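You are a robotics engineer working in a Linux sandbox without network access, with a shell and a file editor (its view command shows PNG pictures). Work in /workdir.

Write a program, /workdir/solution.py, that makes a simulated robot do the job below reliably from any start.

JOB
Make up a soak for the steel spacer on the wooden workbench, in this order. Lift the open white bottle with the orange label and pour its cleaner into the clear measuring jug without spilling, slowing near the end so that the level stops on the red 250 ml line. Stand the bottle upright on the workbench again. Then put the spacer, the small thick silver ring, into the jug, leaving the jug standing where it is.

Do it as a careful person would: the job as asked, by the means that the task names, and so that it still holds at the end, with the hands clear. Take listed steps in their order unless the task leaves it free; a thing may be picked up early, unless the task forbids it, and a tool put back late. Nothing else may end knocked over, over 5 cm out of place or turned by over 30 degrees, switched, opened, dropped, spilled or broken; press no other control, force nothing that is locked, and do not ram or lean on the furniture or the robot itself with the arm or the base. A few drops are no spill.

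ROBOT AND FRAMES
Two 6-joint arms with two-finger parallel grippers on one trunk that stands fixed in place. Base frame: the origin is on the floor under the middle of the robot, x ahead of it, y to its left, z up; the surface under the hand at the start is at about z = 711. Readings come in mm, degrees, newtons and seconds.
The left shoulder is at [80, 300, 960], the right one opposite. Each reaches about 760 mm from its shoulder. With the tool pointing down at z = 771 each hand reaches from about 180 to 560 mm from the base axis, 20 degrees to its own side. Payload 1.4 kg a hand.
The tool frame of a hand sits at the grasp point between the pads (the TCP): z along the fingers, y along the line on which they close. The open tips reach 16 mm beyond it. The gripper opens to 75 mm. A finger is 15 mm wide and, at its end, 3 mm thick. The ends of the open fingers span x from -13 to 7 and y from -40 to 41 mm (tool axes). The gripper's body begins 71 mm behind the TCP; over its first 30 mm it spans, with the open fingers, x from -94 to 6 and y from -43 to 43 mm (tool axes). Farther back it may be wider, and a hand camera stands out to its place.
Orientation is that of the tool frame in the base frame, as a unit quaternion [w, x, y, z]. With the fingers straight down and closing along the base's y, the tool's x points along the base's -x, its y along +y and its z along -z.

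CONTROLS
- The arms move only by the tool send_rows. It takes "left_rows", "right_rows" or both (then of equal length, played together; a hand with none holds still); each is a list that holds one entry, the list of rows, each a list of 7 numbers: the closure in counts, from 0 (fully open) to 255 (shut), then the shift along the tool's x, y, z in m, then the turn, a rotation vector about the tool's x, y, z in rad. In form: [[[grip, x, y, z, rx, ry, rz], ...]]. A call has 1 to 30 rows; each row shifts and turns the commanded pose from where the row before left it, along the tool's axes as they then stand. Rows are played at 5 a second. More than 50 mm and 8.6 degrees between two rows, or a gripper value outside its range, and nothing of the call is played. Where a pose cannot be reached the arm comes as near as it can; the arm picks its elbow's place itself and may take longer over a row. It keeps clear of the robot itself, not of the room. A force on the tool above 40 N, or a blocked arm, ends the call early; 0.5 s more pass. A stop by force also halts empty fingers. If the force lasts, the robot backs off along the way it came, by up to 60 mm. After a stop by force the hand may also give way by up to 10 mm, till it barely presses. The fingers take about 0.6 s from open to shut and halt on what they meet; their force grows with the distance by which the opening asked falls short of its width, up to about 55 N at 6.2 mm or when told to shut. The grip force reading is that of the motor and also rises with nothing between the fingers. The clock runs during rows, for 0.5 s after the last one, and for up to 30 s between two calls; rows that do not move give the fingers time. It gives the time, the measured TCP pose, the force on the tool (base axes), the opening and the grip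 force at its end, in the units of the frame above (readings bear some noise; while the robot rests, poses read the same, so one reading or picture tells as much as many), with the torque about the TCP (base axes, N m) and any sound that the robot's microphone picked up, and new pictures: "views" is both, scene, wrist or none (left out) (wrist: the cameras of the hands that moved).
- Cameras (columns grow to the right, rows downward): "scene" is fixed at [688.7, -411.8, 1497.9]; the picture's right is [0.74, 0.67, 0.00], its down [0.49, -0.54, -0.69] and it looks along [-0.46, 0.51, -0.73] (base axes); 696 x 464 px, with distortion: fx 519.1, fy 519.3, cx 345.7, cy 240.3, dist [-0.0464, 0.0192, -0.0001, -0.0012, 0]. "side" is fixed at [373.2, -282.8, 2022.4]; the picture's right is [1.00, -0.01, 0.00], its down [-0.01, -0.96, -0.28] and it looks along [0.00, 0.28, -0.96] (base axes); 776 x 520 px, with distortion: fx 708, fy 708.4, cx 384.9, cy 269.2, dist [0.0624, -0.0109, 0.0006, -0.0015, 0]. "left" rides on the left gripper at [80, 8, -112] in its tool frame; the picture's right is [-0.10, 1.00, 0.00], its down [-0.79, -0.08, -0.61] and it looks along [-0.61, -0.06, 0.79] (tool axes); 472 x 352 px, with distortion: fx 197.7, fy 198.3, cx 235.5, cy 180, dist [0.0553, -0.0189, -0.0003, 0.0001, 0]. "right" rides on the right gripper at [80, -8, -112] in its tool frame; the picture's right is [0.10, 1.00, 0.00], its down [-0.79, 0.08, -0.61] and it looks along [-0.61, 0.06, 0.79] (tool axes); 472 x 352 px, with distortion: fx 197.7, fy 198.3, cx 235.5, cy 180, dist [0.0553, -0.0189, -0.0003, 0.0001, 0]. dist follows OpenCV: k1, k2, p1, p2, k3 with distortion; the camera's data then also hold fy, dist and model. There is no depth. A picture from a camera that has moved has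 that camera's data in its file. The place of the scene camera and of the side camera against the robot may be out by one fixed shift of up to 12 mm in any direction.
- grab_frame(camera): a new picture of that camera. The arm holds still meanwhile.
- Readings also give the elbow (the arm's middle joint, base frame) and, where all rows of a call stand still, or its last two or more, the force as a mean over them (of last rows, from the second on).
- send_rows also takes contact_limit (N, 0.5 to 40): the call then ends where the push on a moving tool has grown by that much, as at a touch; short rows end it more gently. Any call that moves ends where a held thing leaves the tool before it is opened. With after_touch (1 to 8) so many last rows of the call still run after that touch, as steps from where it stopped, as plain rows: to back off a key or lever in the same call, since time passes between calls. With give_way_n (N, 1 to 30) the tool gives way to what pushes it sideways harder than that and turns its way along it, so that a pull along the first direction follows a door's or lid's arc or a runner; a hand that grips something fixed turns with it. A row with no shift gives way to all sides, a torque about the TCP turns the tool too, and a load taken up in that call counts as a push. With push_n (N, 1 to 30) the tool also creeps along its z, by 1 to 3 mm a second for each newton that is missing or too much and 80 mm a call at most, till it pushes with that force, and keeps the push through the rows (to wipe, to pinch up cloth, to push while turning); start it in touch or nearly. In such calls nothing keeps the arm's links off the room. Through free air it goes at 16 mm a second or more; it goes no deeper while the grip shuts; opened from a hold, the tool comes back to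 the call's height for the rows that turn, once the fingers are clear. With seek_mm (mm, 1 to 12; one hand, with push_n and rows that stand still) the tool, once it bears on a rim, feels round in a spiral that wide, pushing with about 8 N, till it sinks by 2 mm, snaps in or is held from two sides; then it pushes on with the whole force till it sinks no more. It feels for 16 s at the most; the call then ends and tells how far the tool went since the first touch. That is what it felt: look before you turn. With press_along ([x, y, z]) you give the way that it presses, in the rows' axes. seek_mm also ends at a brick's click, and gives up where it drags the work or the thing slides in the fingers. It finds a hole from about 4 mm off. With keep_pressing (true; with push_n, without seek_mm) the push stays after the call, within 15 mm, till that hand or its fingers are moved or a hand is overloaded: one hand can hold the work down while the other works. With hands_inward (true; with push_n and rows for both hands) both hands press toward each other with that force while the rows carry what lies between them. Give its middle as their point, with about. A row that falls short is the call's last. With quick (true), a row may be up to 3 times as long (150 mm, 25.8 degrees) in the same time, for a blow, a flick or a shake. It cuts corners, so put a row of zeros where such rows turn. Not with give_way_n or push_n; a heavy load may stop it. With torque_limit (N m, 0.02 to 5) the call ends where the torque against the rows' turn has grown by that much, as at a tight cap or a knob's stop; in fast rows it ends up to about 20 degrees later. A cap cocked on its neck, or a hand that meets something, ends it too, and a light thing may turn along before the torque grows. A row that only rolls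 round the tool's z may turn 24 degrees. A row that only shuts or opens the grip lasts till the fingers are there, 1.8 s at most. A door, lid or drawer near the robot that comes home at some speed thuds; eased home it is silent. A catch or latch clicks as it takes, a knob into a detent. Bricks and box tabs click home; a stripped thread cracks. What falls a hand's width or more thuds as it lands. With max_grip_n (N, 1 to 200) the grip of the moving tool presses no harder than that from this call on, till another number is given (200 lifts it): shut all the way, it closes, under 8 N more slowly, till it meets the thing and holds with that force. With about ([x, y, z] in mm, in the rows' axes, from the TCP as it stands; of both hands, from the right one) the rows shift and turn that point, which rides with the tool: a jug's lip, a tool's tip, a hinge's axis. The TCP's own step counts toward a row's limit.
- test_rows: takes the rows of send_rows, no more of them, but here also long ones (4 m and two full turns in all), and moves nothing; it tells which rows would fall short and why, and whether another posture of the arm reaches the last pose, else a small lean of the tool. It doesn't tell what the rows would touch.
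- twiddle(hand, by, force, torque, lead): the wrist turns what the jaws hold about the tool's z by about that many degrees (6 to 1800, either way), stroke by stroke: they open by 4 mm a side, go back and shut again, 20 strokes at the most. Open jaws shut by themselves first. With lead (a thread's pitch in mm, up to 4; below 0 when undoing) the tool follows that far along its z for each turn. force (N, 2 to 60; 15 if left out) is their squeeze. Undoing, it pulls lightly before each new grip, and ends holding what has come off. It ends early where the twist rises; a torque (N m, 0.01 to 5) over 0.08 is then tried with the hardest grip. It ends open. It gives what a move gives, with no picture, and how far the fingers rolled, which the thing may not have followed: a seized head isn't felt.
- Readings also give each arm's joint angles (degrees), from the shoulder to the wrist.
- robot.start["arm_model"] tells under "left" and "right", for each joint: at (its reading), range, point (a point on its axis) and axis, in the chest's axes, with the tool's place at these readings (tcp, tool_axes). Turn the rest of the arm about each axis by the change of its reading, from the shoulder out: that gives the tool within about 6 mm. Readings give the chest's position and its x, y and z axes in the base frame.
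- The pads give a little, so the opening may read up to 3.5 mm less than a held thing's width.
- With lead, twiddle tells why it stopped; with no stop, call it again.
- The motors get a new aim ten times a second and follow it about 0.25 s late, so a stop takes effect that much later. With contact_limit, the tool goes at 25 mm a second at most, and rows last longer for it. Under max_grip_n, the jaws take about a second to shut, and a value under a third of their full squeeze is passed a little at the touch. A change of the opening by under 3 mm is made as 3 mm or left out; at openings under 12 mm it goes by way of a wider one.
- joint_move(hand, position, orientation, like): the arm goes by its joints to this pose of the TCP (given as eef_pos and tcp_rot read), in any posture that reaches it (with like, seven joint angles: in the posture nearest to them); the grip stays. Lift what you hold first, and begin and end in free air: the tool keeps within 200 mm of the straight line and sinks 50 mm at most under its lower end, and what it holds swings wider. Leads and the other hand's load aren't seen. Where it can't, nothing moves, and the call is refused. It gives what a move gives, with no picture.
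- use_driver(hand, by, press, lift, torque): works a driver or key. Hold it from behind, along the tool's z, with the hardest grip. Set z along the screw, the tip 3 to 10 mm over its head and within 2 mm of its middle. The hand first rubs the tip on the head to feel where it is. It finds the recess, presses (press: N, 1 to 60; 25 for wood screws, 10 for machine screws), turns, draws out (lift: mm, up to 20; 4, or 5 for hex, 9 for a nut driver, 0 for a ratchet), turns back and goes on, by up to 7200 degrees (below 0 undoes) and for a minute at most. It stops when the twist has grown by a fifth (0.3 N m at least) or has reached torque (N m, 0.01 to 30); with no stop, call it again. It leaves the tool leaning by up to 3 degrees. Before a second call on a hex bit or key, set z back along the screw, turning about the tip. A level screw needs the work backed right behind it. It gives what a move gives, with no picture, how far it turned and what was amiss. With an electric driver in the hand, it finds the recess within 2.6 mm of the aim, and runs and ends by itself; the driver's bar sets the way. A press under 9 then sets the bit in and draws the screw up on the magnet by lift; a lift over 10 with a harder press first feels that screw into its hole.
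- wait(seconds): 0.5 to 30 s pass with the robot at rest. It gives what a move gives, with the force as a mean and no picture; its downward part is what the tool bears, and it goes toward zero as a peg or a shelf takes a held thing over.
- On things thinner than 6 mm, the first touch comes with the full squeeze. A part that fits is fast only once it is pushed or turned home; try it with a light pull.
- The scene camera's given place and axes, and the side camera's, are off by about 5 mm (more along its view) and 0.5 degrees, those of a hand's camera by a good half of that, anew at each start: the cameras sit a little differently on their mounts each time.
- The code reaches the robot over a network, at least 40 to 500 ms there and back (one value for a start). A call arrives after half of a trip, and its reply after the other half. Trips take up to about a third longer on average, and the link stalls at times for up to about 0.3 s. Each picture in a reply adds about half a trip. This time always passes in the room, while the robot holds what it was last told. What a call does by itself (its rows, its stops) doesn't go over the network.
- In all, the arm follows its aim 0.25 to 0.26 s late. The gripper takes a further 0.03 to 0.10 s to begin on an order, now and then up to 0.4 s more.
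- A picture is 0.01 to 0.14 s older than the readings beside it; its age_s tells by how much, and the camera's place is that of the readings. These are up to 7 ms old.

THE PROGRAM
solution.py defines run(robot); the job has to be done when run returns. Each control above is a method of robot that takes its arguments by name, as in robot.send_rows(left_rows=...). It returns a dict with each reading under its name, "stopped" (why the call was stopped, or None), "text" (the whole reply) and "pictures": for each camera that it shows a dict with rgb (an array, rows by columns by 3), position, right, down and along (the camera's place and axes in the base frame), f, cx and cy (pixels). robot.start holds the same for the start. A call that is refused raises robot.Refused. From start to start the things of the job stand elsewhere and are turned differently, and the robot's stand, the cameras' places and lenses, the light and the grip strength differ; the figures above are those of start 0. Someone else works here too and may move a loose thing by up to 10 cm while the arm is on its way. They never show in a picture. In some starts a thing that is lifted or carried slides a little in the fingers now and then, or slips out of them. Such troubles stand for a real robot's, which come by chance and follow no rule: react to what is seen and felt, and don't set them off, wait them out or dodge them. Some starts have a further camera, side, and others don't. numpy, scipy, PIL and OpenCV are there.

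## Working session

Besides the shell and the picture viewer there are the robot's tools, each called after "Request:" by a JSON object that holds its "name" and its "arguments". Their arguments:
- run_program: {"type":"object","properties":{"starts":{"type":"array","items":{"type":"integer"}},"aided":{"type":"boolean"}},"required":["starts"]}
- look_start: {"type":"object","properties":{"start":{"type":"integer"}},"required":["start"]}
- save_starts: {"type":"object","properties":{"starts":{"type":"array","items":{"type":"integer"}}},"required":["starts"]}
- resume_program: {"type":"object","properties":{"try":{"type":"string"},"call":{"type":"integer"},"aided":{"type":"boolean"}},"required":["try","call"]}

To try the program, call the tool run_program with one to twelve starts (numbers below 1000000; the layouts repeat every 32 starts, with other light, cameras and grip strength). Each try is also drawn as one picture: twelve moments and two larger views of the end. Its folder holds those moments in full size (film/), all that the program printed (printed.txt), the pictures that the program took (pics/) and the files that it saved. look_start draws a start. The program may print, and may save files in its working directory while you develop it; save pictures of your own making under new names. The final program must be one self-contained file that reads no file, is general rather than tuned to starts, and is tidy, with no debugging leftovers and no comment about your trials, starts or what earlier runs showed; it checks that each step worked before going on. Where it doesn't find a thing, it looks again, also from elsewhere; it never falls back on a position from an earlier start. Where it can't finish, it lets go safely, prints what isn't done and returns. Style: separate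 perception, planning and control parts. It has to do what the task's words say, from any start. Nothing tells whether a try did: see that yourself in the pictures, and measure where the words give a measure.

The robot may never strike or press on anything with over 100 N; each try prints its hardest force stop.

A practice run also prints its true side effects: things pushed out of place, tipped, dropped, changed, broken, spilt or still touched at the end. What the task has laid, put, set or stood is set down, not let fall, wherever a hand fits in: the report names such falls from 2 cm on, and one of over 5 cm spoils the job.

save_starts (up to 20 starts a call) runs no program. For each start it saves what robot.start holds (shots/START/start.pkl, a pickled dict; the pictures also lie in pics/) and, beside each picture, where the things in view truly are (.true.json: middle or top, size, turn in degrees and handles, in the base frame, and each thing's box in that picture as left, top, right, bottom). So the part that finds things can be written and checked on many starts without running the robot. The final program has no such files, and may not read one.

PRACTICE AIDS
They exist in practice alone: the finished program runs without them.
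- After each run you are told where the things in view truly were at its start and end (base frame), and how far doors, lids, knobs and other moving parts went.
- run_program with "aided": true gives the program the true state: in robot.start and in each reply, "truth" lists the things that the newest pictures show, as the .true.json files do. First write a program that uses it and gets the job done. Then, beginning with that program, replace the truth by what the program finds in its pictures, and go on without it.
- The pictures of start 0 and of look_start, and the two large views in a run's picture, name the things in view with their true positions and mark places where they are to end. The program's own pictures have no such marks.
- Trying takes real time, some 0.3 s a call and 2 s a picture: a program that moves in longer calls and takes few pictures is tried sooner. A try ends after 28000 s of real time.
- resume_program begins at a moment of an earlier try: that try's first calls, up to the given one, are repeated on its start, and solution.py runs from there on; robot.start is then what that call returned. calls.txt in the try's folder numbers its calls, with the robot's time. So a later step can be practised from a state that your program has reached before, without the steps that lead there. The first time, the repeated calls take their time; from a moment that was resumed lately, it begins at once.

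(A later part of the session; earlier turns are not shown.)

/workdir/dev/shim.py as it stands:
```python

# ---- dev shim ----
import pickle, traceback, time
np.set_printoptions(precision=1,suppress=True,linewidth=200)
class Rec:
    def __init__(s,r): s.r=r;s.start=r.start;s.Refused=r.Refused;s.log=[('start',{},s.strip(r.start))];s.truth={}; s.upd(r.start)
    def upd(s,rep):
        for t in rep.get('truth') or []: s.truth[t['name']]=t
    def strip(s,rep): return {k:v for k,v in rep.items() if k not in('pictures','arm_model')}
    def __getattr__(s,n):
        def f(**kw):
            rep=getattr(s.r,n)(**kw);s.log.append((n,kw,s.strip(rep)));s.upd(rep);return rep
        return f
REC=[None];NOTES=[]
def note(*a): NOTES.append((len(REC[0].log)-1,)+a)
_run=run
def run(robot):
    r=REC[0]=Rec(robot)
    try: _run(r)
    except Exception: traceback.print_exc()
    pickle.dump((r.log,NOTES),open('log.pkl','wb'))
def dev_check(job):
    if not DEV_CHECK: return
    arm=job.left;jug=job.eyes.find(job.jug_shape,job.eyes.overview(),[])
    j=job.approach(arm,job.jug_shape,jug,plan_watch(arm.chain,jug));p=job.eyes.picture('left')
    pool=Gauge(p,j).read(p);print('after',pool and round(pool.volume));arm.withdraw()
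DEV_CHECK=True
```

```bash
cd /workdir; ls; ls dev dev/src; wc -l dev/src/*.py dev/shim.py 2>/dev/null; cat dev/build.sh; cat dev/src/a_geo.py
```

```text
dev
pics
runs
shots
solution.py
start0
v
dev:
build.sh
calib.py
common.py
data.py
e1.py
e2.py
e3.py
e4.py
e5.py
fills.pkl
fitshape.py
jugavg.py
kin.py
mk.sh
pl.py
reach.py
sh.npy
shim.py
src
t1.py
t10.py
t11.py
t12.py
t13.py
t14.py
t15.py
t16.py
t17.py
t18.py
t2.py
t3.py
t4.py
t5.py
t6.py
t7.py
t8.py
t9.py
tl.py
vheld.py
vis0.py
vlook.py
vpour.py

dev/src:
a_geo.py
b_see.py
c_plan.py
d_arm.py
e_job.py
  161 dev/src/a_geo.py
  605 dev/src/b_see.py
  193 dev/src/c_plan.py
  157 dev/src/d_arm.py
  342 dev/src/e_job.py
   27 dev/shim.py
 1485 total
#!/bin/bash
cd /workdir/dev; cat src/a_geo.py src/b_see.py src/c_plan.py src/d_arm.py src/e_job.py shim.py > ../solution.py; python -c "import ast;ast.parse(open('../solution.py').read())"
"""Pour 250 ml of cleaner into the jug, stand the bottle up again and put the spacer into the jug.

Lengths are in mm, angles in degrees and poses are 4 x 4 matrices in the robot's base frame.
The file has four parts: geometry, perception, planning and control.
"""
import cv2
import numpy as np
from numpy.linalg import inv, norm
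from scipy.spatial.transform import Rotation


class Trouble(Exception):
    """A step could not be done."""


# ======================================================================================
# Geometry and arm kinematics
# ======================================================================================

def shift(x=0.0, y=0.0, z=0.0):
    pose = np.eye(4)
    pose[:3, 3] = x, y, z
    return pose


def turn(x=0.0, y=0.0, z=0.0):
    """Rotation by the rotation vector (x, y, z)."""
    pose = np.eye(4)
    pose[:3, :3] = cv2.Rodrigues(np.radians([x, y, z]))[0]
    return pose


def turn_each(vectors):
    poses = np.tile(np.eye(4), (len(vectors), 1, 1))
    poses[:, :3, :3] = Rotation.from_rotvec(vectors, degrees=True).as_matrix()
    return poses


def twist(v):
    return shift(*v[:3]) @ turn(*v[3:])


def untwist(pose):
    return np.r_[pose[:3, 3], np.degrees(Rotation.from_matrix(pose[:3, :3]).as_rotvec())]


def apply(pose, points):
    return points @ pose[:3, :3].T + pose[:3, 3]


def apply_each(poses, points):
    return points @ poses[:, :3, :3].swapaxes(1, 2) + poses[:, None, :3, 3]


def box(low, high):
    return np.array([[x, y, z] for x in (low[0], high[0]) for y in (low[1], high[1]) for z in (low[2], high[2])], float)


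def unit(v):
    return v / (norm(v, axis=-1, keepdims=True) + 1e-9)


def heading(v):
    return float(np.degrees(np.arctan2(v[1], v[0])))


def wrap(angle, period=360.0):
    return (angle + period / 2) % period - period / 2


def tilt_of(pose):
    return float(np.degrees(np.arccos(np.clip(pose[2, 2], -1, 1))))


def tool_pose(position, azimuth, pitch):
    """The fingers head along azimuth, point pitch below level and close along a level line."""
    return shift(*position) @ turn(z=azimuth) @ turn(y=pitch + 90)


def blend(a, b, share):
    step = untwist(inv(a) @ b)
    return a @ twist(step * share)


def distance(a, b):
    """Shift and turn between two poses."""
    step = untwist(inv(a) @ b)
    return norm(step[:3]), norm(step[3:])


class Chain:
    """Kinematics of one arm: base turn, three parallel hinges, wrist yaw and wrist roll."""
    UPPER, FORE, WRIST, HAND, HAND_OFFSET, SHOULDER_OFFSET, ELBOW_BEND = 264.0, 252.3, 74.0, 166.0, 44.3, 20.0, -13.76
    LOW = np.array([-140, -80, 10, -80, -80, -110])
    HIGH = np.array([140, 110, 168, 80, 80, 110])

    def __init__(self, side):
        self.base = np.array([60.0, 300.0 if side == "left" else -300.0, 960.0])

    def radial(self, point):
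        return heading(np.asarray(point)[:2] - self.base[:2])

    def joints(self, pose):
        """Joint angles for a tool pose; NaN where it is out of reach."""
        x_axis, z_axis = pose[:3, 0], pose[:3, 2]
        wrist = pose[:3, 3] - self.HAND * z_axis - self.HAND_OFFSET * x_axis - self.base
        swing = np.arctan2(wrist[1], wrist[0])
        out = np.array([np.cos(swing), np.sin(swing), 0])
        yaw = np.arcsin(np.clip(z_axis @ [-out[1], out[0], 0], -1, 1))
        slope = np.arctan2(z_axis @ out, z_axis[2]) % (2 * np.pi)
        r = np.hypot(*wrist[:2]) - self.SHOULDER_OFFSET - self.WRIST * np.sin(slope)
        z = wrist[2] - self.WRIST * np.cos(slope)
        cos_elbow = (r * r + z * z - self.UPPER ** 2 - self.FORE ** 2) / (2 * self.UPPER * self.FORE)
        if abs(cos_elbow) >= 1:
            return np.full(6, np.nan)
        bend = np.arccos(cos_elbow)
        shoulder = np.arctan2(r, z) - np.arctan2(self.FORE * np.sin(bend), self.UPPER + self.FORE * cos_elbow)
        elbow = bend - np.radians(self.ELBOW_BEND)
        unrolled = np.cos(slope) * out - [0, 0, np.sin(slope)]
        roll = np.arctan2(x_axis @ np.cross(z_axis, unrolled), x_axis @ unrolled)
        return np.degrees([swing, shoulder, elbow, slope - shoulder - elbow, yaw, roll])

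    def frames(self, q):
        """The frame of each joint, and last that of the tool."""
        steps = [shift(*self.base) @ turn(z=q[0]),
                 shift(x=self.SHOULDER_OFFSET) @ turn(y=q[1]),
                 shift(z=self.UPPER) @ turn(y=q[2] + self.ELBOW_BEND),
                 shift(z=self.FORE) @ turn(y=q[3] - self.ELBOW_BEND),
                 shift(z=self.WRIST) @ turn(x=-q[4]),
                 turn(z=q[5]),
                 shift(self.HAND_OFFSET, 0, self.HAND)]
        frames = steps[:1]
        for step in steps[1:]:
            frames.append(frames[-1] @ step)
        return frames

    def margin(self, pose):
        """How far the nearest joint stays from its limit."""
        q = self.joints(pose)
        return -99.0 if np.isnan(q[0]) else float(np.minimum(q - self.LOW, self.HIGH - q).min())

    @staticmethod
    def hand_blocks(opening):
        """The corners of blocks that hold the hand's body, its camera and its fingers, in the tool frame."""
        half = opening / 2
        fingers = [np.r_[box([-8, side * half, 16], [7, side * (half + 4), 0]),
                         box([-70, side * half, -55], [7, side * (half + 26), -55])] for side in (-1, 1)]
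        return [box([-95, -45, -115], [8, 45, -68]), box([0, -22, -130], [98, 22, -95])] + fingers

    def blocks(self, pose, opening):
        """The corners of blocks that hold the whole arm."""
        frames = self.frames(self.joints(pose))
        links = [apply(frames[i], box([-48, -42, -40], [48, 42, length + 35]))
                 for i, length in ((1, self.UPPER), (2, self.FORE), (3, self.WRIST), (4, 30))]
        return links + [apply(pose, corners) for corners in self.hand_blocks(opening)]

    def weight_torques(self, q, point):
        """Joint torques (N m) from a weight of one newton that hangs at a point."""
        axes = [(0, 0, 1), (0, 1, 0), (0, 1, 0), (0, 1, 0), (-1, 0, 0), (0, 0, 1)]
        return np.array([(f[:3, :3] @ a) @ np.cross(point - f[:3, 3], [0, 0, -1e-3])
                         for f, a in zip(self.frames(q), axes)])
```

```bash
cd /workdir; cat dev/src/b_see.py
```

```text
# ======================================================================================
# Perception
# ======================================================================================

BENCH = 711.0
RED, GREEN, BLUE, WARM, GREY, WHITE, ORANGE, CLEAR = range(8)


def ramp(value, low, high):
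    return np.clip((value - low) / (high - low), 0, 1)


def level_off(value, half):
    value = np.maximum(value, 0)
    return value / (value + half)


def colour_step(a, b):
    step = a[..., :3] - b[..., :3]
    return np.sqrt((step * step).sum(-1)) - 0.025


def light_step(a, b):
    return (a[..., GREEN] - b[..., GREEN]) / (a[..., GREEN] + b[..., GREEN] + 0.3)


def coolness(a):
    return ramp(a[..., WARM], 0.22, 0.08)


def woodiness(a):
    return ramp(abs(a[..., WARM] - 0.5), 0.3, 0.2) * ramp(a[..., GREEN], 0.25, 0.4)


# Each kind of edge: its contrast from the inner and outer colour, and how well these colours suit it.
EDGE_KINDS = {
    "white": (lambda i, o: level_off(colour_step(i, o), 0.12),
              lambda i, o: np.maximum(i[..., WHITE], i[..., ORANGE] * (1 - o[..., WHITE]))),
    "label": (lambda i, o: level_off(i[..., WARM] - o[..., WARM], 0.2),
              lambda i, o: o[..., WHITE] * (0.3 + 0.7 * i[..., ORANGE])),
    "hole": (lambda i, o: level_off(light_step(o, i), 0.08), lambda i, o: o[..., WHITE] * (1 - i[..., ORANGE])),
    "grey": (lambda i, o: level_off(colour_step(i, o), 0.12), lambda i, o: i[..., GREY]),
    "face": (lambda i, o: level_off(i[..., BLUE] - o[..., BLUE], 0.12), lambda i, o: i[..., WHITE]),
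    "shade": (lambda i, o: level_off(light_step(o, i), 0.08), lambda i, o: 1 - o[..., GREY]),
    "glass": (lambda i, o: level_off(o[..., WARM] - i[..., WARM], 0.04),
              lambda i, o: ramp(i[..., WARM], 0.15, 0.25) * (1 - o[..., ORANGE])),
    "dark": (lambda i, o: level_off(o[..., GREEN] - i[..., GREEN], 0.15), lambda i, o: ramp(light_step(o, i), 0.1, 0.3)),
    "pool": (lambda i, o: level_off(o[..., RED] - i[..., RED], 0.1), lambda i, o: coolness(i) * (1 - coolness(o))),
    "waterline": (lambda i, o: level_off(o[..., RED] - i[..., RED], 0.06),
                  lambda i, o: ramp(i[..., WARM], 0.0, -0.15) * coolness(o)),
}


class Picture:
    """A camera picture with its lens model and colour maps that are balanced on the bench's wood."""
    WOOD = np.array([1.0, 0.81, 0.58])

    def __init__(self, data, fixed):
        self.fixed = fixed
        u, _, vt = np.linalg.svd(np.stack([data["right"], data["down"], data["along"]], 1))
        self.pose = shift(*data["position"])
        self.pose[:3, :3] = u @ vt
        self.focal = np.array([data["f"], data.get("fy", data["f"])])
        self.centre = np.array([data["cx"], data["cy"]])
        self.distortion = np.array(data.get("dist", np.zeros(5)))
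        self.rgb = np.asarray(data["rgb"])
        self.size = np.array(self.rgb.shape[1::-1])
        self.maps = self._colour_maps()

    def _colour_maps(self):
        rgb = cv2.GaussianBlur(self.rgb.astype(np.float32), (0, 0), 0.6)
        sample = rgb[::4, ::4].reshape(-1, 3) + 1
        logs = np.log(sample)
        warm, tint = logs[:, 0] - logs[:, 2], logs[:, 0] - logs[:, 1]
        wood = sample[(warm > 0.5) & (warm < 1.25) & (tint > 0.2 * warm) & (tint < 0.55 * warm) & (sample[:, 0] > 60)]
        rgb *= self.WOOD / (np.median(wood, 0) if len(wood) > 100 else 180 * self.WOOD)
        warm = np.log((rgb[..., RED] + 0.06) / (rgb[..., BLUE] + 0.06))
        grey = ramp(abs(warm - 0.03), 0.42, 0.24)
        white = grey * ramp(rgb[..., GREEN], 0.25, 0.45)
        clear = np.pad(np.ones(np.array(warm.shape) - 4, np.float32), 2)
        return np.dstack([rgb, warm, grey, white, ramp(warm, 0.65, 0.9), clear]).astype(np.float32)

    def project(self, points):
        """Pixels of points that are given in the camera's frame."""
        depth = np.maximum(points[..., 2], 5)
        x, y = np.clip(points[..., 0] / depth, -2, 2), np.clip(points[..., 1] / depth, -2, 2)
        k1, k2, p1, p2, k3 = self.distortion
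        r = np.minimum(x * x + y * y, 2.6)
        gain = 1 + r * (k1 + r * (k2 + r * k3))
        return np.stack([x * gain + 2 * p1 * x * y + p2 * (r + 2 * x * x),
                         y * gain + 2 * p2 * x * y + p1 * (r + 2 * y * y)], -1) * self.focal + self.centre

    def nearest(self, pixels):
        column, row = np.moveaxis(np.clip(pixels + 0.5, 0, self.size - 1).astype(np.int32), -1, 0)
        return self.maps[row, column]

    def between(self, pixels):
        pixels = pixels.astype(np.float32)
        return cv2.remap(self.maps, pixels, None, cv2.INTER_LINEAR, borderMode=cv2.BORDER_REPLICATE)

    def hide(self, points, margin=2):
        """Mark the outline of these points (base frame) as covered by the robot."""
        points = apply(inv(self.pose), points)
        if points[:, 2].min() < 20:
            return
        corners = cv2.convexHull(self.project(points).round().astype(np.int32))
        covered = cv2.fillConvexPoly(np.zeros(self.maps.shape[:2], np.uint8), corners, 1)
        self.maps[cv2.polylines(covered, [corners], True, 1, 2 * margin) > 0, CLEAR] = 0

    def outline(self, edges, seen):
        """Pixels and outward normals of edges whose frame lies at `seen` in the camera's frame."""
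        points = apply(seen, edges.points)
        pixels = self.project(points)
        along = unit(self.project(points + 0.2 * edges.tangents @ seen[:3, :3].T) - pixels)
        normals = along[:, ::-1] * [1, -1]
        outward = self.project(points + 0.2 * edges.outward @ seen[:3, :3].T) - pixels
        return pixels, normals * np.sign((normals * outward).sum(-1, keepdims=True))

    def find_edges(self, edges, seen, reach):
        """Search along each normal; gives the found pixels, normals, strengths and which are in view."""
        pixels, normals = self.outline(edges, seen)
        steps = np.arange(-reach - 2.5, reach + 2.6, 0.5)
        colours = self.between(pixels[:, None] + normals[:, None] * steps[:, None])
        steps = steps[5:-5]
        contrast, suits = np.zeros((2, len(pixels), len(steps)))
        for kind, rows in edges.kinds():
            c = colours[rows]
            contrast[rows] = EDGE_KINDS[kind][0](c[:, 3:-7], c[:, 7:-3])
            suits[rows] = EDGE_KINDS[kind][1](c[:, :-10], c[:, 10:])
        clear = (colours[:, :-10, CLEAR] > 0.9) & (colours[:, 10:, CLEAR] > 0.9)
        left, middle, right = contrast[:, :-2], contrast[:, 1:-1], contrast[:, 2:]
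        strength = middle * (suits * clear)[:, 1:-1] * (middle >= left) * (middle >= right)
        best = np.arange(len(pixels)), (strength * np.exp(-(steps[1:-1] / reach) ** 2)).argmax(1)
        fine = 0.25 * (left - right)[best] / np.minimum((left - 2 * middle + right)[best], -1e-6)
        found = pixels + normals * (steps[1:-1][best[1]] + np.clip(fine, -0.25, 0.25))[:, None]
        return found, normals, strength[best], clear[:, len(steps) // 2]


class Edges:
    """Points on a thing's visible edges, each with a tangent, an outward direction and a kind."""

    def __init__(self, *parts):
        self.points, self.tangents, self.outward = (
            np.concatenate([np.broadcast_to(part[i], part[0].shape) for part in parts]).astype(float) for i in range(3))
        self.kind = np.concatenate([np.broadcast_to(part[3], len(part[0])) for part in parts])

    def kinds(self):
        return [(kind, self.kind == kind) for kind in np.unique(self.kind)]


class Loft:
    """An upright body, given by the half axes a and b of its rounded sections at heights z."""
    ROUND = True

    def __init__(self, z, a, b=None, squareness=2.0):
        self.z, self.a, self.b = np.array(z, float), a, a if b is None else b
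        self.squareness = np.broadcast_to(squareness, len(z))

    def variants(self):
        """The looks that the thing may have in one and the same pose."""
        return [self]

    def section(self, z):
        return [np.interp(z, self.z, values) for values in (self.a, self.b, self.squareness)]

    def surface(self, z, angle):
        z, angle = np.broadcast_arrays(z, np.radians(angle))
        a, b, power = self.section(z)
        cos, sin = np.cos(angle), np.sin(angle)
        radius = (abs(cos) ** power + abs(sin) ** power) ** (-1 / power)
        return np.stack([a * radius * cos, b * radius * sin, z], -1)

    def directions(self, z, angle):
        """Unit vectors round the body, up along it and out of it."""
        around = unit(self.surface(z, angle + 1) - self.surface(z, angle - 1))
        up = unit(self.surface(z + 1, angle) - self.surface(z - 1, angle))
        return around, up, unit(np.cross(around, up))

    def covers(self, points, eye):
        """Whether the line of sight through each point passes through the body."""
        span = max(self.z[-1], 2 * max(self.a))
        line = points[:, None] + unit(points - eye)[:, None] * (span * np.linspace(-1, 1, 41) ** 3)[:, None]
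        a, b, power = self.section(line[..., 2])
        inside = abs(line[..., 0] / a) ** power + abs(line[..., 1] / b) ** power < 1
        return (inside & (line[..., 2] > self.z[0]) & (line[..., 2] < self.z[-1])).any(1)

    def flanks(self, eye, kind, step):
        """Where the side turns away from the eye."""
        z, angle = np.meshgrid(np.arange(self.z[0] + step / 2, self.z[-1], step), np.linspace(0, 360, 49), indexing="ij")
        facing = ((self.surface(z, angle) - eye) * self.directions(z, angle)[2]).sum(-1)
        grid, crossings = np.stack([z, angle], -1), []
        for a, b in ((np.s_[:, :-1], np.s_[:, 1:]), (np.s_[:-1], np.s_[1:])):
            change = facing[a] * facing[b] < 0
            share = facing[a][change] / (facing[a] - facing[b])[change]
            crossings.append(grid[a][change] + share[:, None] * (grid[b] - grid[a])[change])
        z, angle = np.concatenate(crossings).T
        points, out = self.surface(z, angle), self.directions(z, angle)[2]
        free = ~self.covers(points + 1.5 * out, eye)
        return points[free], unit(np.cross(out, points - eye))[free], out[free], kind

    def ring(self, eye, z, kind, count, inner_kind=None):
        """A section's edge: of `kind` where it is the outline, else of `inner_kind` or left out."""
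        angle = np.arange(count) * 360 / count
        points, around = self.surface(z, angle), self.directions(z, angle)[0]
        out = unit(np.cross(around, points - eye))
        middle = [0, 0, self.z.mean() if inner_kind is None else z]
        out *= np.sign((out * (points - middle)).sum(-1, keepdims=True))
        kinds = np.where(self.covers(points + 1.5 * out, eye), inner_kind or "", kind)
        keep = kinds != ""
        return points[keep], around[keep], out[keep], kinds[keep]


class Bottle(Loft):
    """The bottle: x is its long axis, and its front label faces either way along y."""
    NAME, TOP, ROUND, LEAST_MATCH = "bottle", 233.5, False, 0.2

    def __init__(self, front=-90):
        self.labels = ((front, 58.4, 22.5, 145), (-front, 51.6, 24, 127))
        super().__init__([0, 3, 8, 20, 154, 164, 174, 184, 194, 204, 214, 222, 228, self.TOP],
                         [46.5, 48.5, 50, 50, 50, 48.3, 43.6, 37.6, 31.6, 25.4, 19.3, 16.8, 16.5, 16.5],
                         [27.5, 29.8, 31, 31, 31, 30.2, 27.5, 24, 22.9, 22.3, 19, 16.9, 16.5, 16.5],
                         [2.55] * 6 + [2.5, 2.42, 2.32, 2.23, 2.13, 2.06, 2, 2])

    def variants(self):
        return [Bottle(-90), Bottle(90)]

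    def edges(self, eye, detail=1.0):
        parts = [self.flanks(eye, "white", 4 / detail), self.ring(eye, 0, "white", int(36 * detail))]
        if eye[2] > self.TOP + 10:
            parts.append(self.ring(eye, self.TOP, "grey", int(36 * detail), "hole"))
        else:
            parts.append(self.ring(eye, self.TOP, "white", int(36 * detail)))
        across, upward = np.linspace(-0.9, 0.9, int(12 * detail)), np.linspace(0.03, 0.97, int(20 * detail))
        for middle, half, low, high in self.labels:
            for sign in (-1, 1):
                for z, angle, level in ((high if sign > 0 else low, middle + half * across, True),
                                        (low + (high - low) * upward, middle + half * sign, False)):
                    points = self.surface(z, angle)
                    around, up, out = self.directions(z, angle)
                    shown = (out * unit(eye - points)).sum(-1) > 0.35
                    tangent, outward = (around, up) if level else (up, around)
                    parts.append((points[shown], tangent[shown], sign * outward[shown], "label"))
        return Edges(*parts)

    def patches(self, eye):
        near = heading(eye) + np.array([-45, 0, 45])
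        core = Loft([0, 160, 205], [28, 28, 21])
        return [(core.surface(np.arange(40, 190, 20.0)[:, None], near).reshape(-1, 3),
                 lambda c: ramp(np.maximum(c[..., WHITE], c[..., ORANGE]).mean(1), 0.3, 0.8)),
                (core.surface(0, np.arange(0, 360, 30)) * 2.5, lambda c: ramp(woodiness(c).mean(1), 0.1, 0.35))]


class Pool(Loft):
    """The liquid in the jug, up to a level above the bench."""
    FLOOR, RADIUS, FLARE = 4.0, 48.0, 0.078

    def __init__(self, level):
        self.level = level
        super().__init__([self.FLOOR, level], [self.RADIUS, self.RADIUS + self.FLARE * (level - self.FLOOR)])

    def outline(self, eye, detail):
        return [self.flanks(eye, "pool", min(2.0 / detail, (self.level - self.FLOOR) / 2)),
                self.ring(eye, self.FLOOR, "pool", int(120 * detail)), self.ring(eye, self.level, "pool", int(80 * detail))]

    def waterline(self, eye, detail):
        near = heading(eye) + np.linspace(-65, 65, int(50 * detail))
        return self.surface(self.level, near), self.directions(self.level, near)[0], [0, 0, 1], "waterline"

    def edges(self, eye, detail=1.0):
        return Edges(*self.outline(eye, detail), self.waterline(eye, detail))

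    @property
    def volume(self):
        low, high = self.a
        return np.pi * (self.level - self.FLOOR) * (low * low + low * high + high * high) / 3000


class Surface(Pool):
    """The top of a pool alone."""

    def outline(self, eye, detail):
        return [self.ring(eye, self.level, "pool", int(80 * detail))]


class Jug(Loft):
    """The jug without its handle, empty or with a pool in it."""
    NAME, TOP, LEAST_MATCH = "jug", 145.0, 0.15
    HANDLE_REACH = 101.0

    def __init__(self, pool=None):
        self.pool = pool
        super().__init__([0, self.TOP], [47.5, 59.5])

    def edges(self, eye, detail=1.0):
        foot = self.pool.outline(eye, detail / 2) if self.pool else [self.ring(eye, 1, "glass", int(60 * detail), "glass")]
        return Edges(self.flanks(eye, "glass", 5 / detail), self.ring(eye, self.TOP, "glass", int(60 * detail)), *foot)

    def patches(self, eye):
        def bare_floor(c):
            return np.maximum(ramp(abs(c[..., WARM] - 0.33), 0.2, 0.1) * ramp(c[..., GREEN], 0.3, 0.45),
                              0.7 * ramp(c[..., BLUE], 0.85, 1.0))

< truncated lines 304-319 >
...       self.BORE.ring(eye, self.TOP, "hole", int(20 * detail), "hole")]
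        if norm(eye[:2]) > 0.35 * eye[2]:
            parts += [self.flanks(eye, "shade", 5 / detail), self.ring(eye, 0, "shade", int(24 * detail))]
        return Edges(*parts)

    def patches(self, eye):
        angle = np.arange(0, 360, 30)
        return [(self.surface(0, angle) * 1.9, lambda c: ramp(woodiness(c).mean(1), 0.1, 0.8)),
                (self.surface(self.TOP, angle) * [0.7, 0.7, 1], lambda c: c[..., WHITE].mean(1))]


class Fingers:
    """The fingers' outline as their own camera sees it, in the plane x = 3 of the tool frame."""
    Z = [19.0, 12, 5, -5, -10, -20, -30, -45, -65]
    OUTER = [3.8, 5.6, 6.8, 8.9, 10.5, 14.5, 18.9, 25.3, 29]
    INNER = [1.5, -0.7, -2.7, -4.8, -5.6, -7.2, -8.8, -11.1, -15]

    def __init__(self, opening):
        self.half = opening / 2

    def side(self, widths, z, sign):
        return np.stack([3 + 0 * z, sign * (self.half + np.interp(-z, -np.array(self.Z), widths)), z], -1)

    def edges(self, eye, detail=1.0):
        parts = []
        for sign in (-1, 1):
            for widths, z, out in ((self.OUTER, np.arange(14, -42, -2.0), 1), (self.INNER, np.arange(14, 3, -2.0), -1)):
                tangents = self.side(widths, z + 1, sign) - self.side(widths, z - 1, sign)
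                parts.append((self.side(widths, z, sign), tangents, [0, out * sign, 0], "dark"))
            parts.append((np.tile([3, sign * (self.half + 2.6), 19.5], (4, 1)), [0, 1, 0], [0, 0, 1], "dark"))
        return Edges(*parts)

    def blocks(self):
        z = np.array(self.Z)
        fingers = [np.r_[self.side(self.OUTER, z, sign), self.side(self.INNER, z, sign) - [0, 2 * sign, 0]]
                   for sign in (-1, 1)]
        return fingers + [np.array([[3, y, z] for y in (-70, 70) for z in (-58, -110)])]


BOTTLE, JUG, SPACER = Bottle(), Jug(), Spacer()


def best_of(results):
    """The best of pairs of a result and its quality."""
    return max(results, key=lambda result: result[1])


def peaks(places, scores, count, apart):
    """The best places that lie apart from each other."""
    found = []
    for _ in range(count):
        found.append(places[scores.argmax()])
        scores = scores * (norm(places - found[-1], axis=1) >= apart)
    return found


def fit(pictures, shape, seen_at, sigma, reaches, start=None):
    """Fit the parameters of seen_at(x, picture), the shape's pose in each camera's frame, to the pictures.

    sigma is each parameter's prior spread about zero. Gives the parameters and the share of the edges found.
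    """
    sigma = np.array(sigma, float)
    x = np.zeros(len(sigma)) if start is None else np.array(start, float)
    for reach in reaches:
        edges = [shape.edges(inv(seen_at(x, p))[:3, 3]) for p in pictures]
        hits = [p.find_edges(e, seen_at(x, p), reach) for p, e in zip(pictures, edges)]
        found, normals, strength, in_view = (np.concatenate(part) for part in zip(*hits))

        def misses(x):
            pixels = np.concatenate([p.project(apply(seen_at(x, p), e.points)) for p, e in zip(pictures, edges)])
            return ((pixels - found) * normals).sum(-1)

        spread = max(0.3 * reach, 0.7)
        miss = misses(x)
        slopes = np.stack([(misses(x + 0.01 * step) - miss) / 0.01 for step in np.eye(len(x))], 1)
        change = np.zeros(len(x))
        for _ in range(5):
            weights = strength / (1 + ((miss + slopes @ change) / spread) ** 2) ** 2 / spread ** 2
            change = -np.linalg.solve(slopes.T @ (slopes * weights[:, None]) + np.diag(sigma ** -2),
                                      slopes.T @ (weights * miss) + x / sigma ** 2)
        x = x + change
    return x, float((strength * (abs(misses(x)) < 1.2)).sum() / max(in_view.sum(), 0.5 * len(in_view), 1))


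def match_patches(picture, shape, seen, moves):
    """How well the colours in and round the shape suit it, after each move (camera's frame) from `seen`."""
    score = np.ones(len(moves))
    for points, test in shape.patches(inv(seen)[:3, 3]):
        colours = picture.nearest(picture.project(apply_each(moves @ seen, points)))
        score *= test(colours) * ramp(colours[..., CLEAR].mean(1), 0.1, 0.5)
    return score


def match_edges(picture, shape, seen, moves):
    """How well the picture shows the shape's edges, after each move (camera's frame) from `seen`."""
    edges = shape.edges(inv(seen)[:3, 3], 0.45)
    gap = max(1.8, 3 * picture.focal[0] / seen[2, 3]) * picture.outline(edges, seen)[1]
    pixels = picture.project(apply_each(moves @ seen, edges.points))
    inner, outer = picture.nearest(pixels - gap), picture.nearest(pixels + gap)
    clear = inner[..., CLEAR] * outer[..., CLEAR]
    logs, weights = [], []
    for kind, rows in edges.kinds():
        contrast, suits = EDGE_KINDS[kind]
        i, o = inner[:, rows], outer[:, rows]
        logs.append(np.log(0.03 + np.where(clear[:, rows], contrast(i, o) * suits(i, o), 0.1).mean(1)))
        weights.append(np.sqrt(rows.sum()))
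    return np.exp(np.average(logs, 0, weights))


class BenchSearch:
    """Scores a shape at every place of the bench that the arms can reach."""
    CORNER, STEP, CELL, CELLS = np.array([250.0, -480.0]), 5.0, 16, (5, 12)

    @classmethod
    def scores(cls, picture, shape):
        """The best score at each place, and the yaw that gives it."""
        yaws = np.arange(0, 1 if shape.ROUND else 360, 30)
        score, yaw_at = np.zeros((2, *cls.CELLS, cls.CELL ** 2))
        moves = np.tile(np.eye(4), (cls.CELL ** 2, 1, 1))
        moves[:, :3, 3] = cls.STEP * (np.indices((cls.CELL,) * 2).reshape(2, -1).T - cls.CELL // 2) @ picture.pose[:2, :3]
        for cell in np.ndindex(cls.CELLS):
            seen = inv(picture.pose) @ shift(*cls.CORNER + cls.STEP * cls.CELL * (np.array(cell) + 0.5), BENCH)
            colours = match_patches(picture, shape, seen, moves) * (seen[2, 3] > 100)
            likely = colours > 0.25
            if likely.any():
                edges = np.array([match_edges(picture, shape, seen @ turn(z=yaw), moves[likely]) for yaw in yaws])
                score[cell][likely] = colours[likely] * edges.max(0)
                yaw_at[cell][likely] = yaws[edges.argmax(0)]
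        return [a.reshape(*cls.CELLS, cls.CELL, cls.CELL).swapaxes(1, 2).reshape(cls.CELLS[0] * cls.CELL, -1)
                for a in (score, yaw_at)]

    @classmethod
    def best(cls, pictures, shape, maps):
        """The pose that the pictures and their score maps agree on, and whether it stands out."""
        slack = [5 if picture.fixed else 19 for picture in pictures]
        spread = [cv2.dilate(score, np.ones((size, size))) * (1 if picture.fixed else 0.6)
                  for picture, size, (score, _) in zip(pictures, slack, maps)]
        total = sum(a ** 2 for a in spread)
        places = cls.CORNER + cls.STEP * np.moveaxis(np.indices(total.shape), 0, -1)
        peak = np.unravel_index(cv2.blur(total, (3, 3)).argmax(), total.shape)
        away = norm(places - places[peak], axis=-1)
        finds = []
        for picture, size, (score, yaw_at) in zip(pictures, slack, maps):
            index = np.unravel_index((score * (away < 4 * size + 5)).argmax(), score.shape)
            if score[index] > 0.2 and away[index] < 4 * size + 5:
                pose, quality = refine_on_bench(picture, shape, shift(*places[index], BENCH) @ turn(z=yaw_at[index]))
                finds.append((quality ** 2 * (1 if picture.fixed else 0.1), pose))
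        if not finds:
            return None, False
        weights = np.array([weight for weight, _ in finds]) + 1e-6
        pose = finds[weights.argmax()][1].copy()
        pose[:2, 3] = np.average([found[:2, 3] for _, found in finds], 0, weights)
        return pose, bool(total[peak] > 0.14 and total[peak] > 1.7 * total[away > 90].max())


def refine_on_bench(picture, shape, guess):
    """The place and yaw of a thing that stands on the bench near the guess."""
    def stands_at(x):
        return shift(x[0], x[1]) @ guess @ turn(z=x[2])

    def seen_at(x, picture):
        return inv(picture.pose @ twist(np.r_[0, 0, x[3], x[4:7]])) @ stands_at(x)

    sigma = [15, 15, 0.01 if shape.ROUND else 20, 6] + ([0.01, 0.01, 0.5] if picture.fixed else [1, 1, 2])
    x, quality = best_of(fit([picture], variant, seen_at, sigma, (4, 3, 2, 2), [0, 0, angle, 0, 0, 0, 0])
                         for variant in shape.variants() for angle in ((0,) if shape.ROUND else (-15, 15)))
    return stands_at(x), quality


def locate(picture, shape, guess, mm, degrees):
    """A thing's pose as a hand camera sees it, which may be off the guess by about so many mm and degrees.

    The pose holds in the frame of that arm's readings, so their errors drop out when the hand is sent there.
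    """
    seen = inv(picture.pose) @ guess
    tall = shape.TOP > 50
    sweep = 2.5 * degrees + np.degrees(2 * mm / norm(seen[:3, 3] + seen[:3, 2] * shape.TOP / 2))
    angles = np.linspace(-sweep, sweep, 2 * int(sweep / 0.9) + 1)
    rolls = (-1.2 * degrees, 0, 1.2 * degrees) if tall and degrees > 2 else (0,)
    turns = np.stack(np.meshgrid(angles, angles, rolls), -1).reshape(-1, 3)
    scores = np.max([match_edges(picture, variant, seen, turn_each(turns)) for variant in shape.variants()], 0)
    starts = peaks(turns, scores * np.exp(-0.3 * (turns ** 2).sum(1) / sweep ** 2), 3, 2)

    def seen_at(x, picture):
        return turn(*x[:3]) @ seen @ shift(*x[3:6]) @ turn(z=x[6])

    sigma = [degrees] * 3 + [mm, mm, min(mm, 6), 0.01 if shape.ROUND else 2 * degrees]
    reaches = (6, 5, 4, 3, 2, 2) if tall else (4, 3, 3, 2)
    x, quality = best_of(fit([picture], variant, seen_at, sigma, reaches, np.r_[start, 0, 0, 0, 0])
                         for start in starts for variant in shape.variants())
    return picture.pose @ seen_at(x, picture), quality


def calibrate_mount(pictures, tools, opening):
    """How a hand camera truly sits on its mount, from the fingers that it sees."""
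    mounts = {picture: inv(picture.pose) @ tool for picture, tool in zip(pictures, tools)}
    x, quality = best_of(fit(pictures, Fingers(opening), lambda x, p: inv(twist(x)) @ mounts[p], [3, 3, 3, 0.3, 0.3, 0.3],
                             (7, 5, 3, 2, 2), [side, 0, 0, 0, 0, 0]) for side in (-3, 0, 3))
    return twist(x if quality > 0.25 else np.zeros(6))


def locate_held(pictures, guess):
    """The carried bottle's pose as the fixed cameras see it."""
    shifts = 4.0 * (np.indices((15, 15, 11)).reshape(3, -1).T - [7, 7, 5])
    scores = np.zeros(len(shifts))
    for picture in pictures:
        moves = np.tile(np.eye(4), (len(shifts), 1, 1))
        moves[:, :3, 3] = shifts @ picture.pose[:3, :3]
        scores += np.max([match_edges(picture, variant, inv(picture.pose) @ guess, moves) for variant in BOTTLE.variants()], 0)
    starts = peaks(shifts, scores * np.exp(-0.5 * ((shifts / [40, 40, 25]) ** 2).sum(1)), 4, 10)
    middle = apply(guess, np.array([0, 0, BOTTLE.TOP / 2]))

    def lies_at(x):
        return shift(*middle) @ twist(x) @ shift(*-middle) @ guess

    x, quality = best_of(fit(pictures, variant, lambda x, p: inv(p.pose) @ lies_at(x), [12, 12, 4, 3, 3, 3],
                             (6, 4, 3, 2, 2), np.r_[start, 0, 0, 0]) for start in starts for variant in BOTTLE.variants())
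    return lies_at(x), quality


class Gauge:
    """Reads how much the jug holds, from a hand camera that rests beside it."""
    LEAST_MATCH = 0.33

    def __init__(self, picture, jug):
        self.seen = inv(picture.pose) @ jug
        self.place = self.pool = None
        self.first = picture.maps
        self.floor, self.inner_floor, self.around_floor = (self._disc(picture, radius) for radius in (Pool.RADIUS, 35, 75))

    def _disc(self, picture, radius):
        rim = picture.project(apply(self.seen, Loft([0, 10], [radius, radius]).surface(Pool.FLOOR, np.arange(0, 360, 10))))
        return cv2.fillConvexPoly(np.zeros(picture.maps.shape[:2], np.uint8), rim.round().astype(np.int32), 1) > 0

    def wet_share(self, picture):
        """How much of the jug's floor has been wetted since the first picture."""
        now, first = picture.maps, self.first
        wet = (now[..., WARM] < np.minimum(first[..., WARM] - 0.12, 0.06)) & (now[..., RED] < 0.85 * first[..., RED])
        return cv2.morphologyEx(wet.astype(np.uint8), cv2.MORPH_OPEN, np.ones((2, 2)))[self.around_floor].sum() / self.floor.sum()

    def jug_gone(self, picture):
        """Whether bare wood shows where the jug's floor was."""
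        return np.mean((picture.maps[..., WARM] - self.first[..., WARM])[self.inner_floor] > 0.1) > 0.25

    def _fit(self, picture, place, level):
        for reaches in ((5, 3), (2, 2)):
            pool = Pool(level)

            def seen_at(x, picture):
                stretch = np.diag([1, 1, 1 + x[6] / (level - pool.FLOOR), 1])
                return turn(*x[:3]) @ self.seen @ shift(x[3], x[4], x[5] + pool.FLOOR) @ stretch @ shift(z=-pool.FLOOR)

            x, quality = fit([picture], pool, seen_at, [3, 3, 3, 15, 15, 8, 5], reaches, np.r_[place, 0])
            place, level = x[:6], max(level + x[6], pool.FLOOR + 2)
        return (place, level), quality

    def _guesses(self, picture):
        """Rough places and levels that may suit the pool."""
        angles = np.linspace(-7, 7, 19)
        turns = np.stack(np.meshgrid(angles, angles, [0]), -1).reshape(-1, 3)
        guesses = []
        for away in (-20, 0, 20):
            offset = away * unit(self.seen[:3, 3]) @ self.seen[:3, :3]
            for level in range(8, 50, 4):
                scores = match_edges(picture, Pool(level), self.seen @ shift(*offset), turn_each(turns))
                guesses.append((scores.max(), np.r_[turns[scores.argmax()], offset], level))
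        return [guess[1:] for guess in sorted(guesses, key=lambda guess: -guess[0])[:3]]

    def read(self, picture):
        """The pool, or None where none shows that covers the floor."""
        quality = 0.0
        if self.pool:
            found, quality = best_of(self._fit(picture, self.place, self.pool.level + rise) for rise in (0, 3))
        if quality < self.LEAST_MATCH:
            found, quality = best_of(self._fit(picture, *guess) for guess in self._guesses(picture))
        note("gauge", self.seen, *found, quality)
        if quality < self.LEAST_MATCH or found[1] < Pool.FLOOR + 4:
            return None
        self.place, self.pool = found[0], Pool(found[1])
        return self.pool

    def read_surface(self, picture):
        """The pool from its surface alone, with the jug where the last reading had it: a still pool's floor is vague."""
        seen = turn(*self.place[:3]) @ self.seen @ shift(*self.place[3:])
        x, quality = fit([picture], Surface(self.pool.level), lambda x, _: seen @ shift(z=x[0]), [5], (4, 2, 2))
        note("gauge", self.seen, self.place, self.pool.level + x[0], quality)
        return Pool(self.pool.level + x[0]) if quality > 0.6 * self.LEAST_MATCH else None
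```

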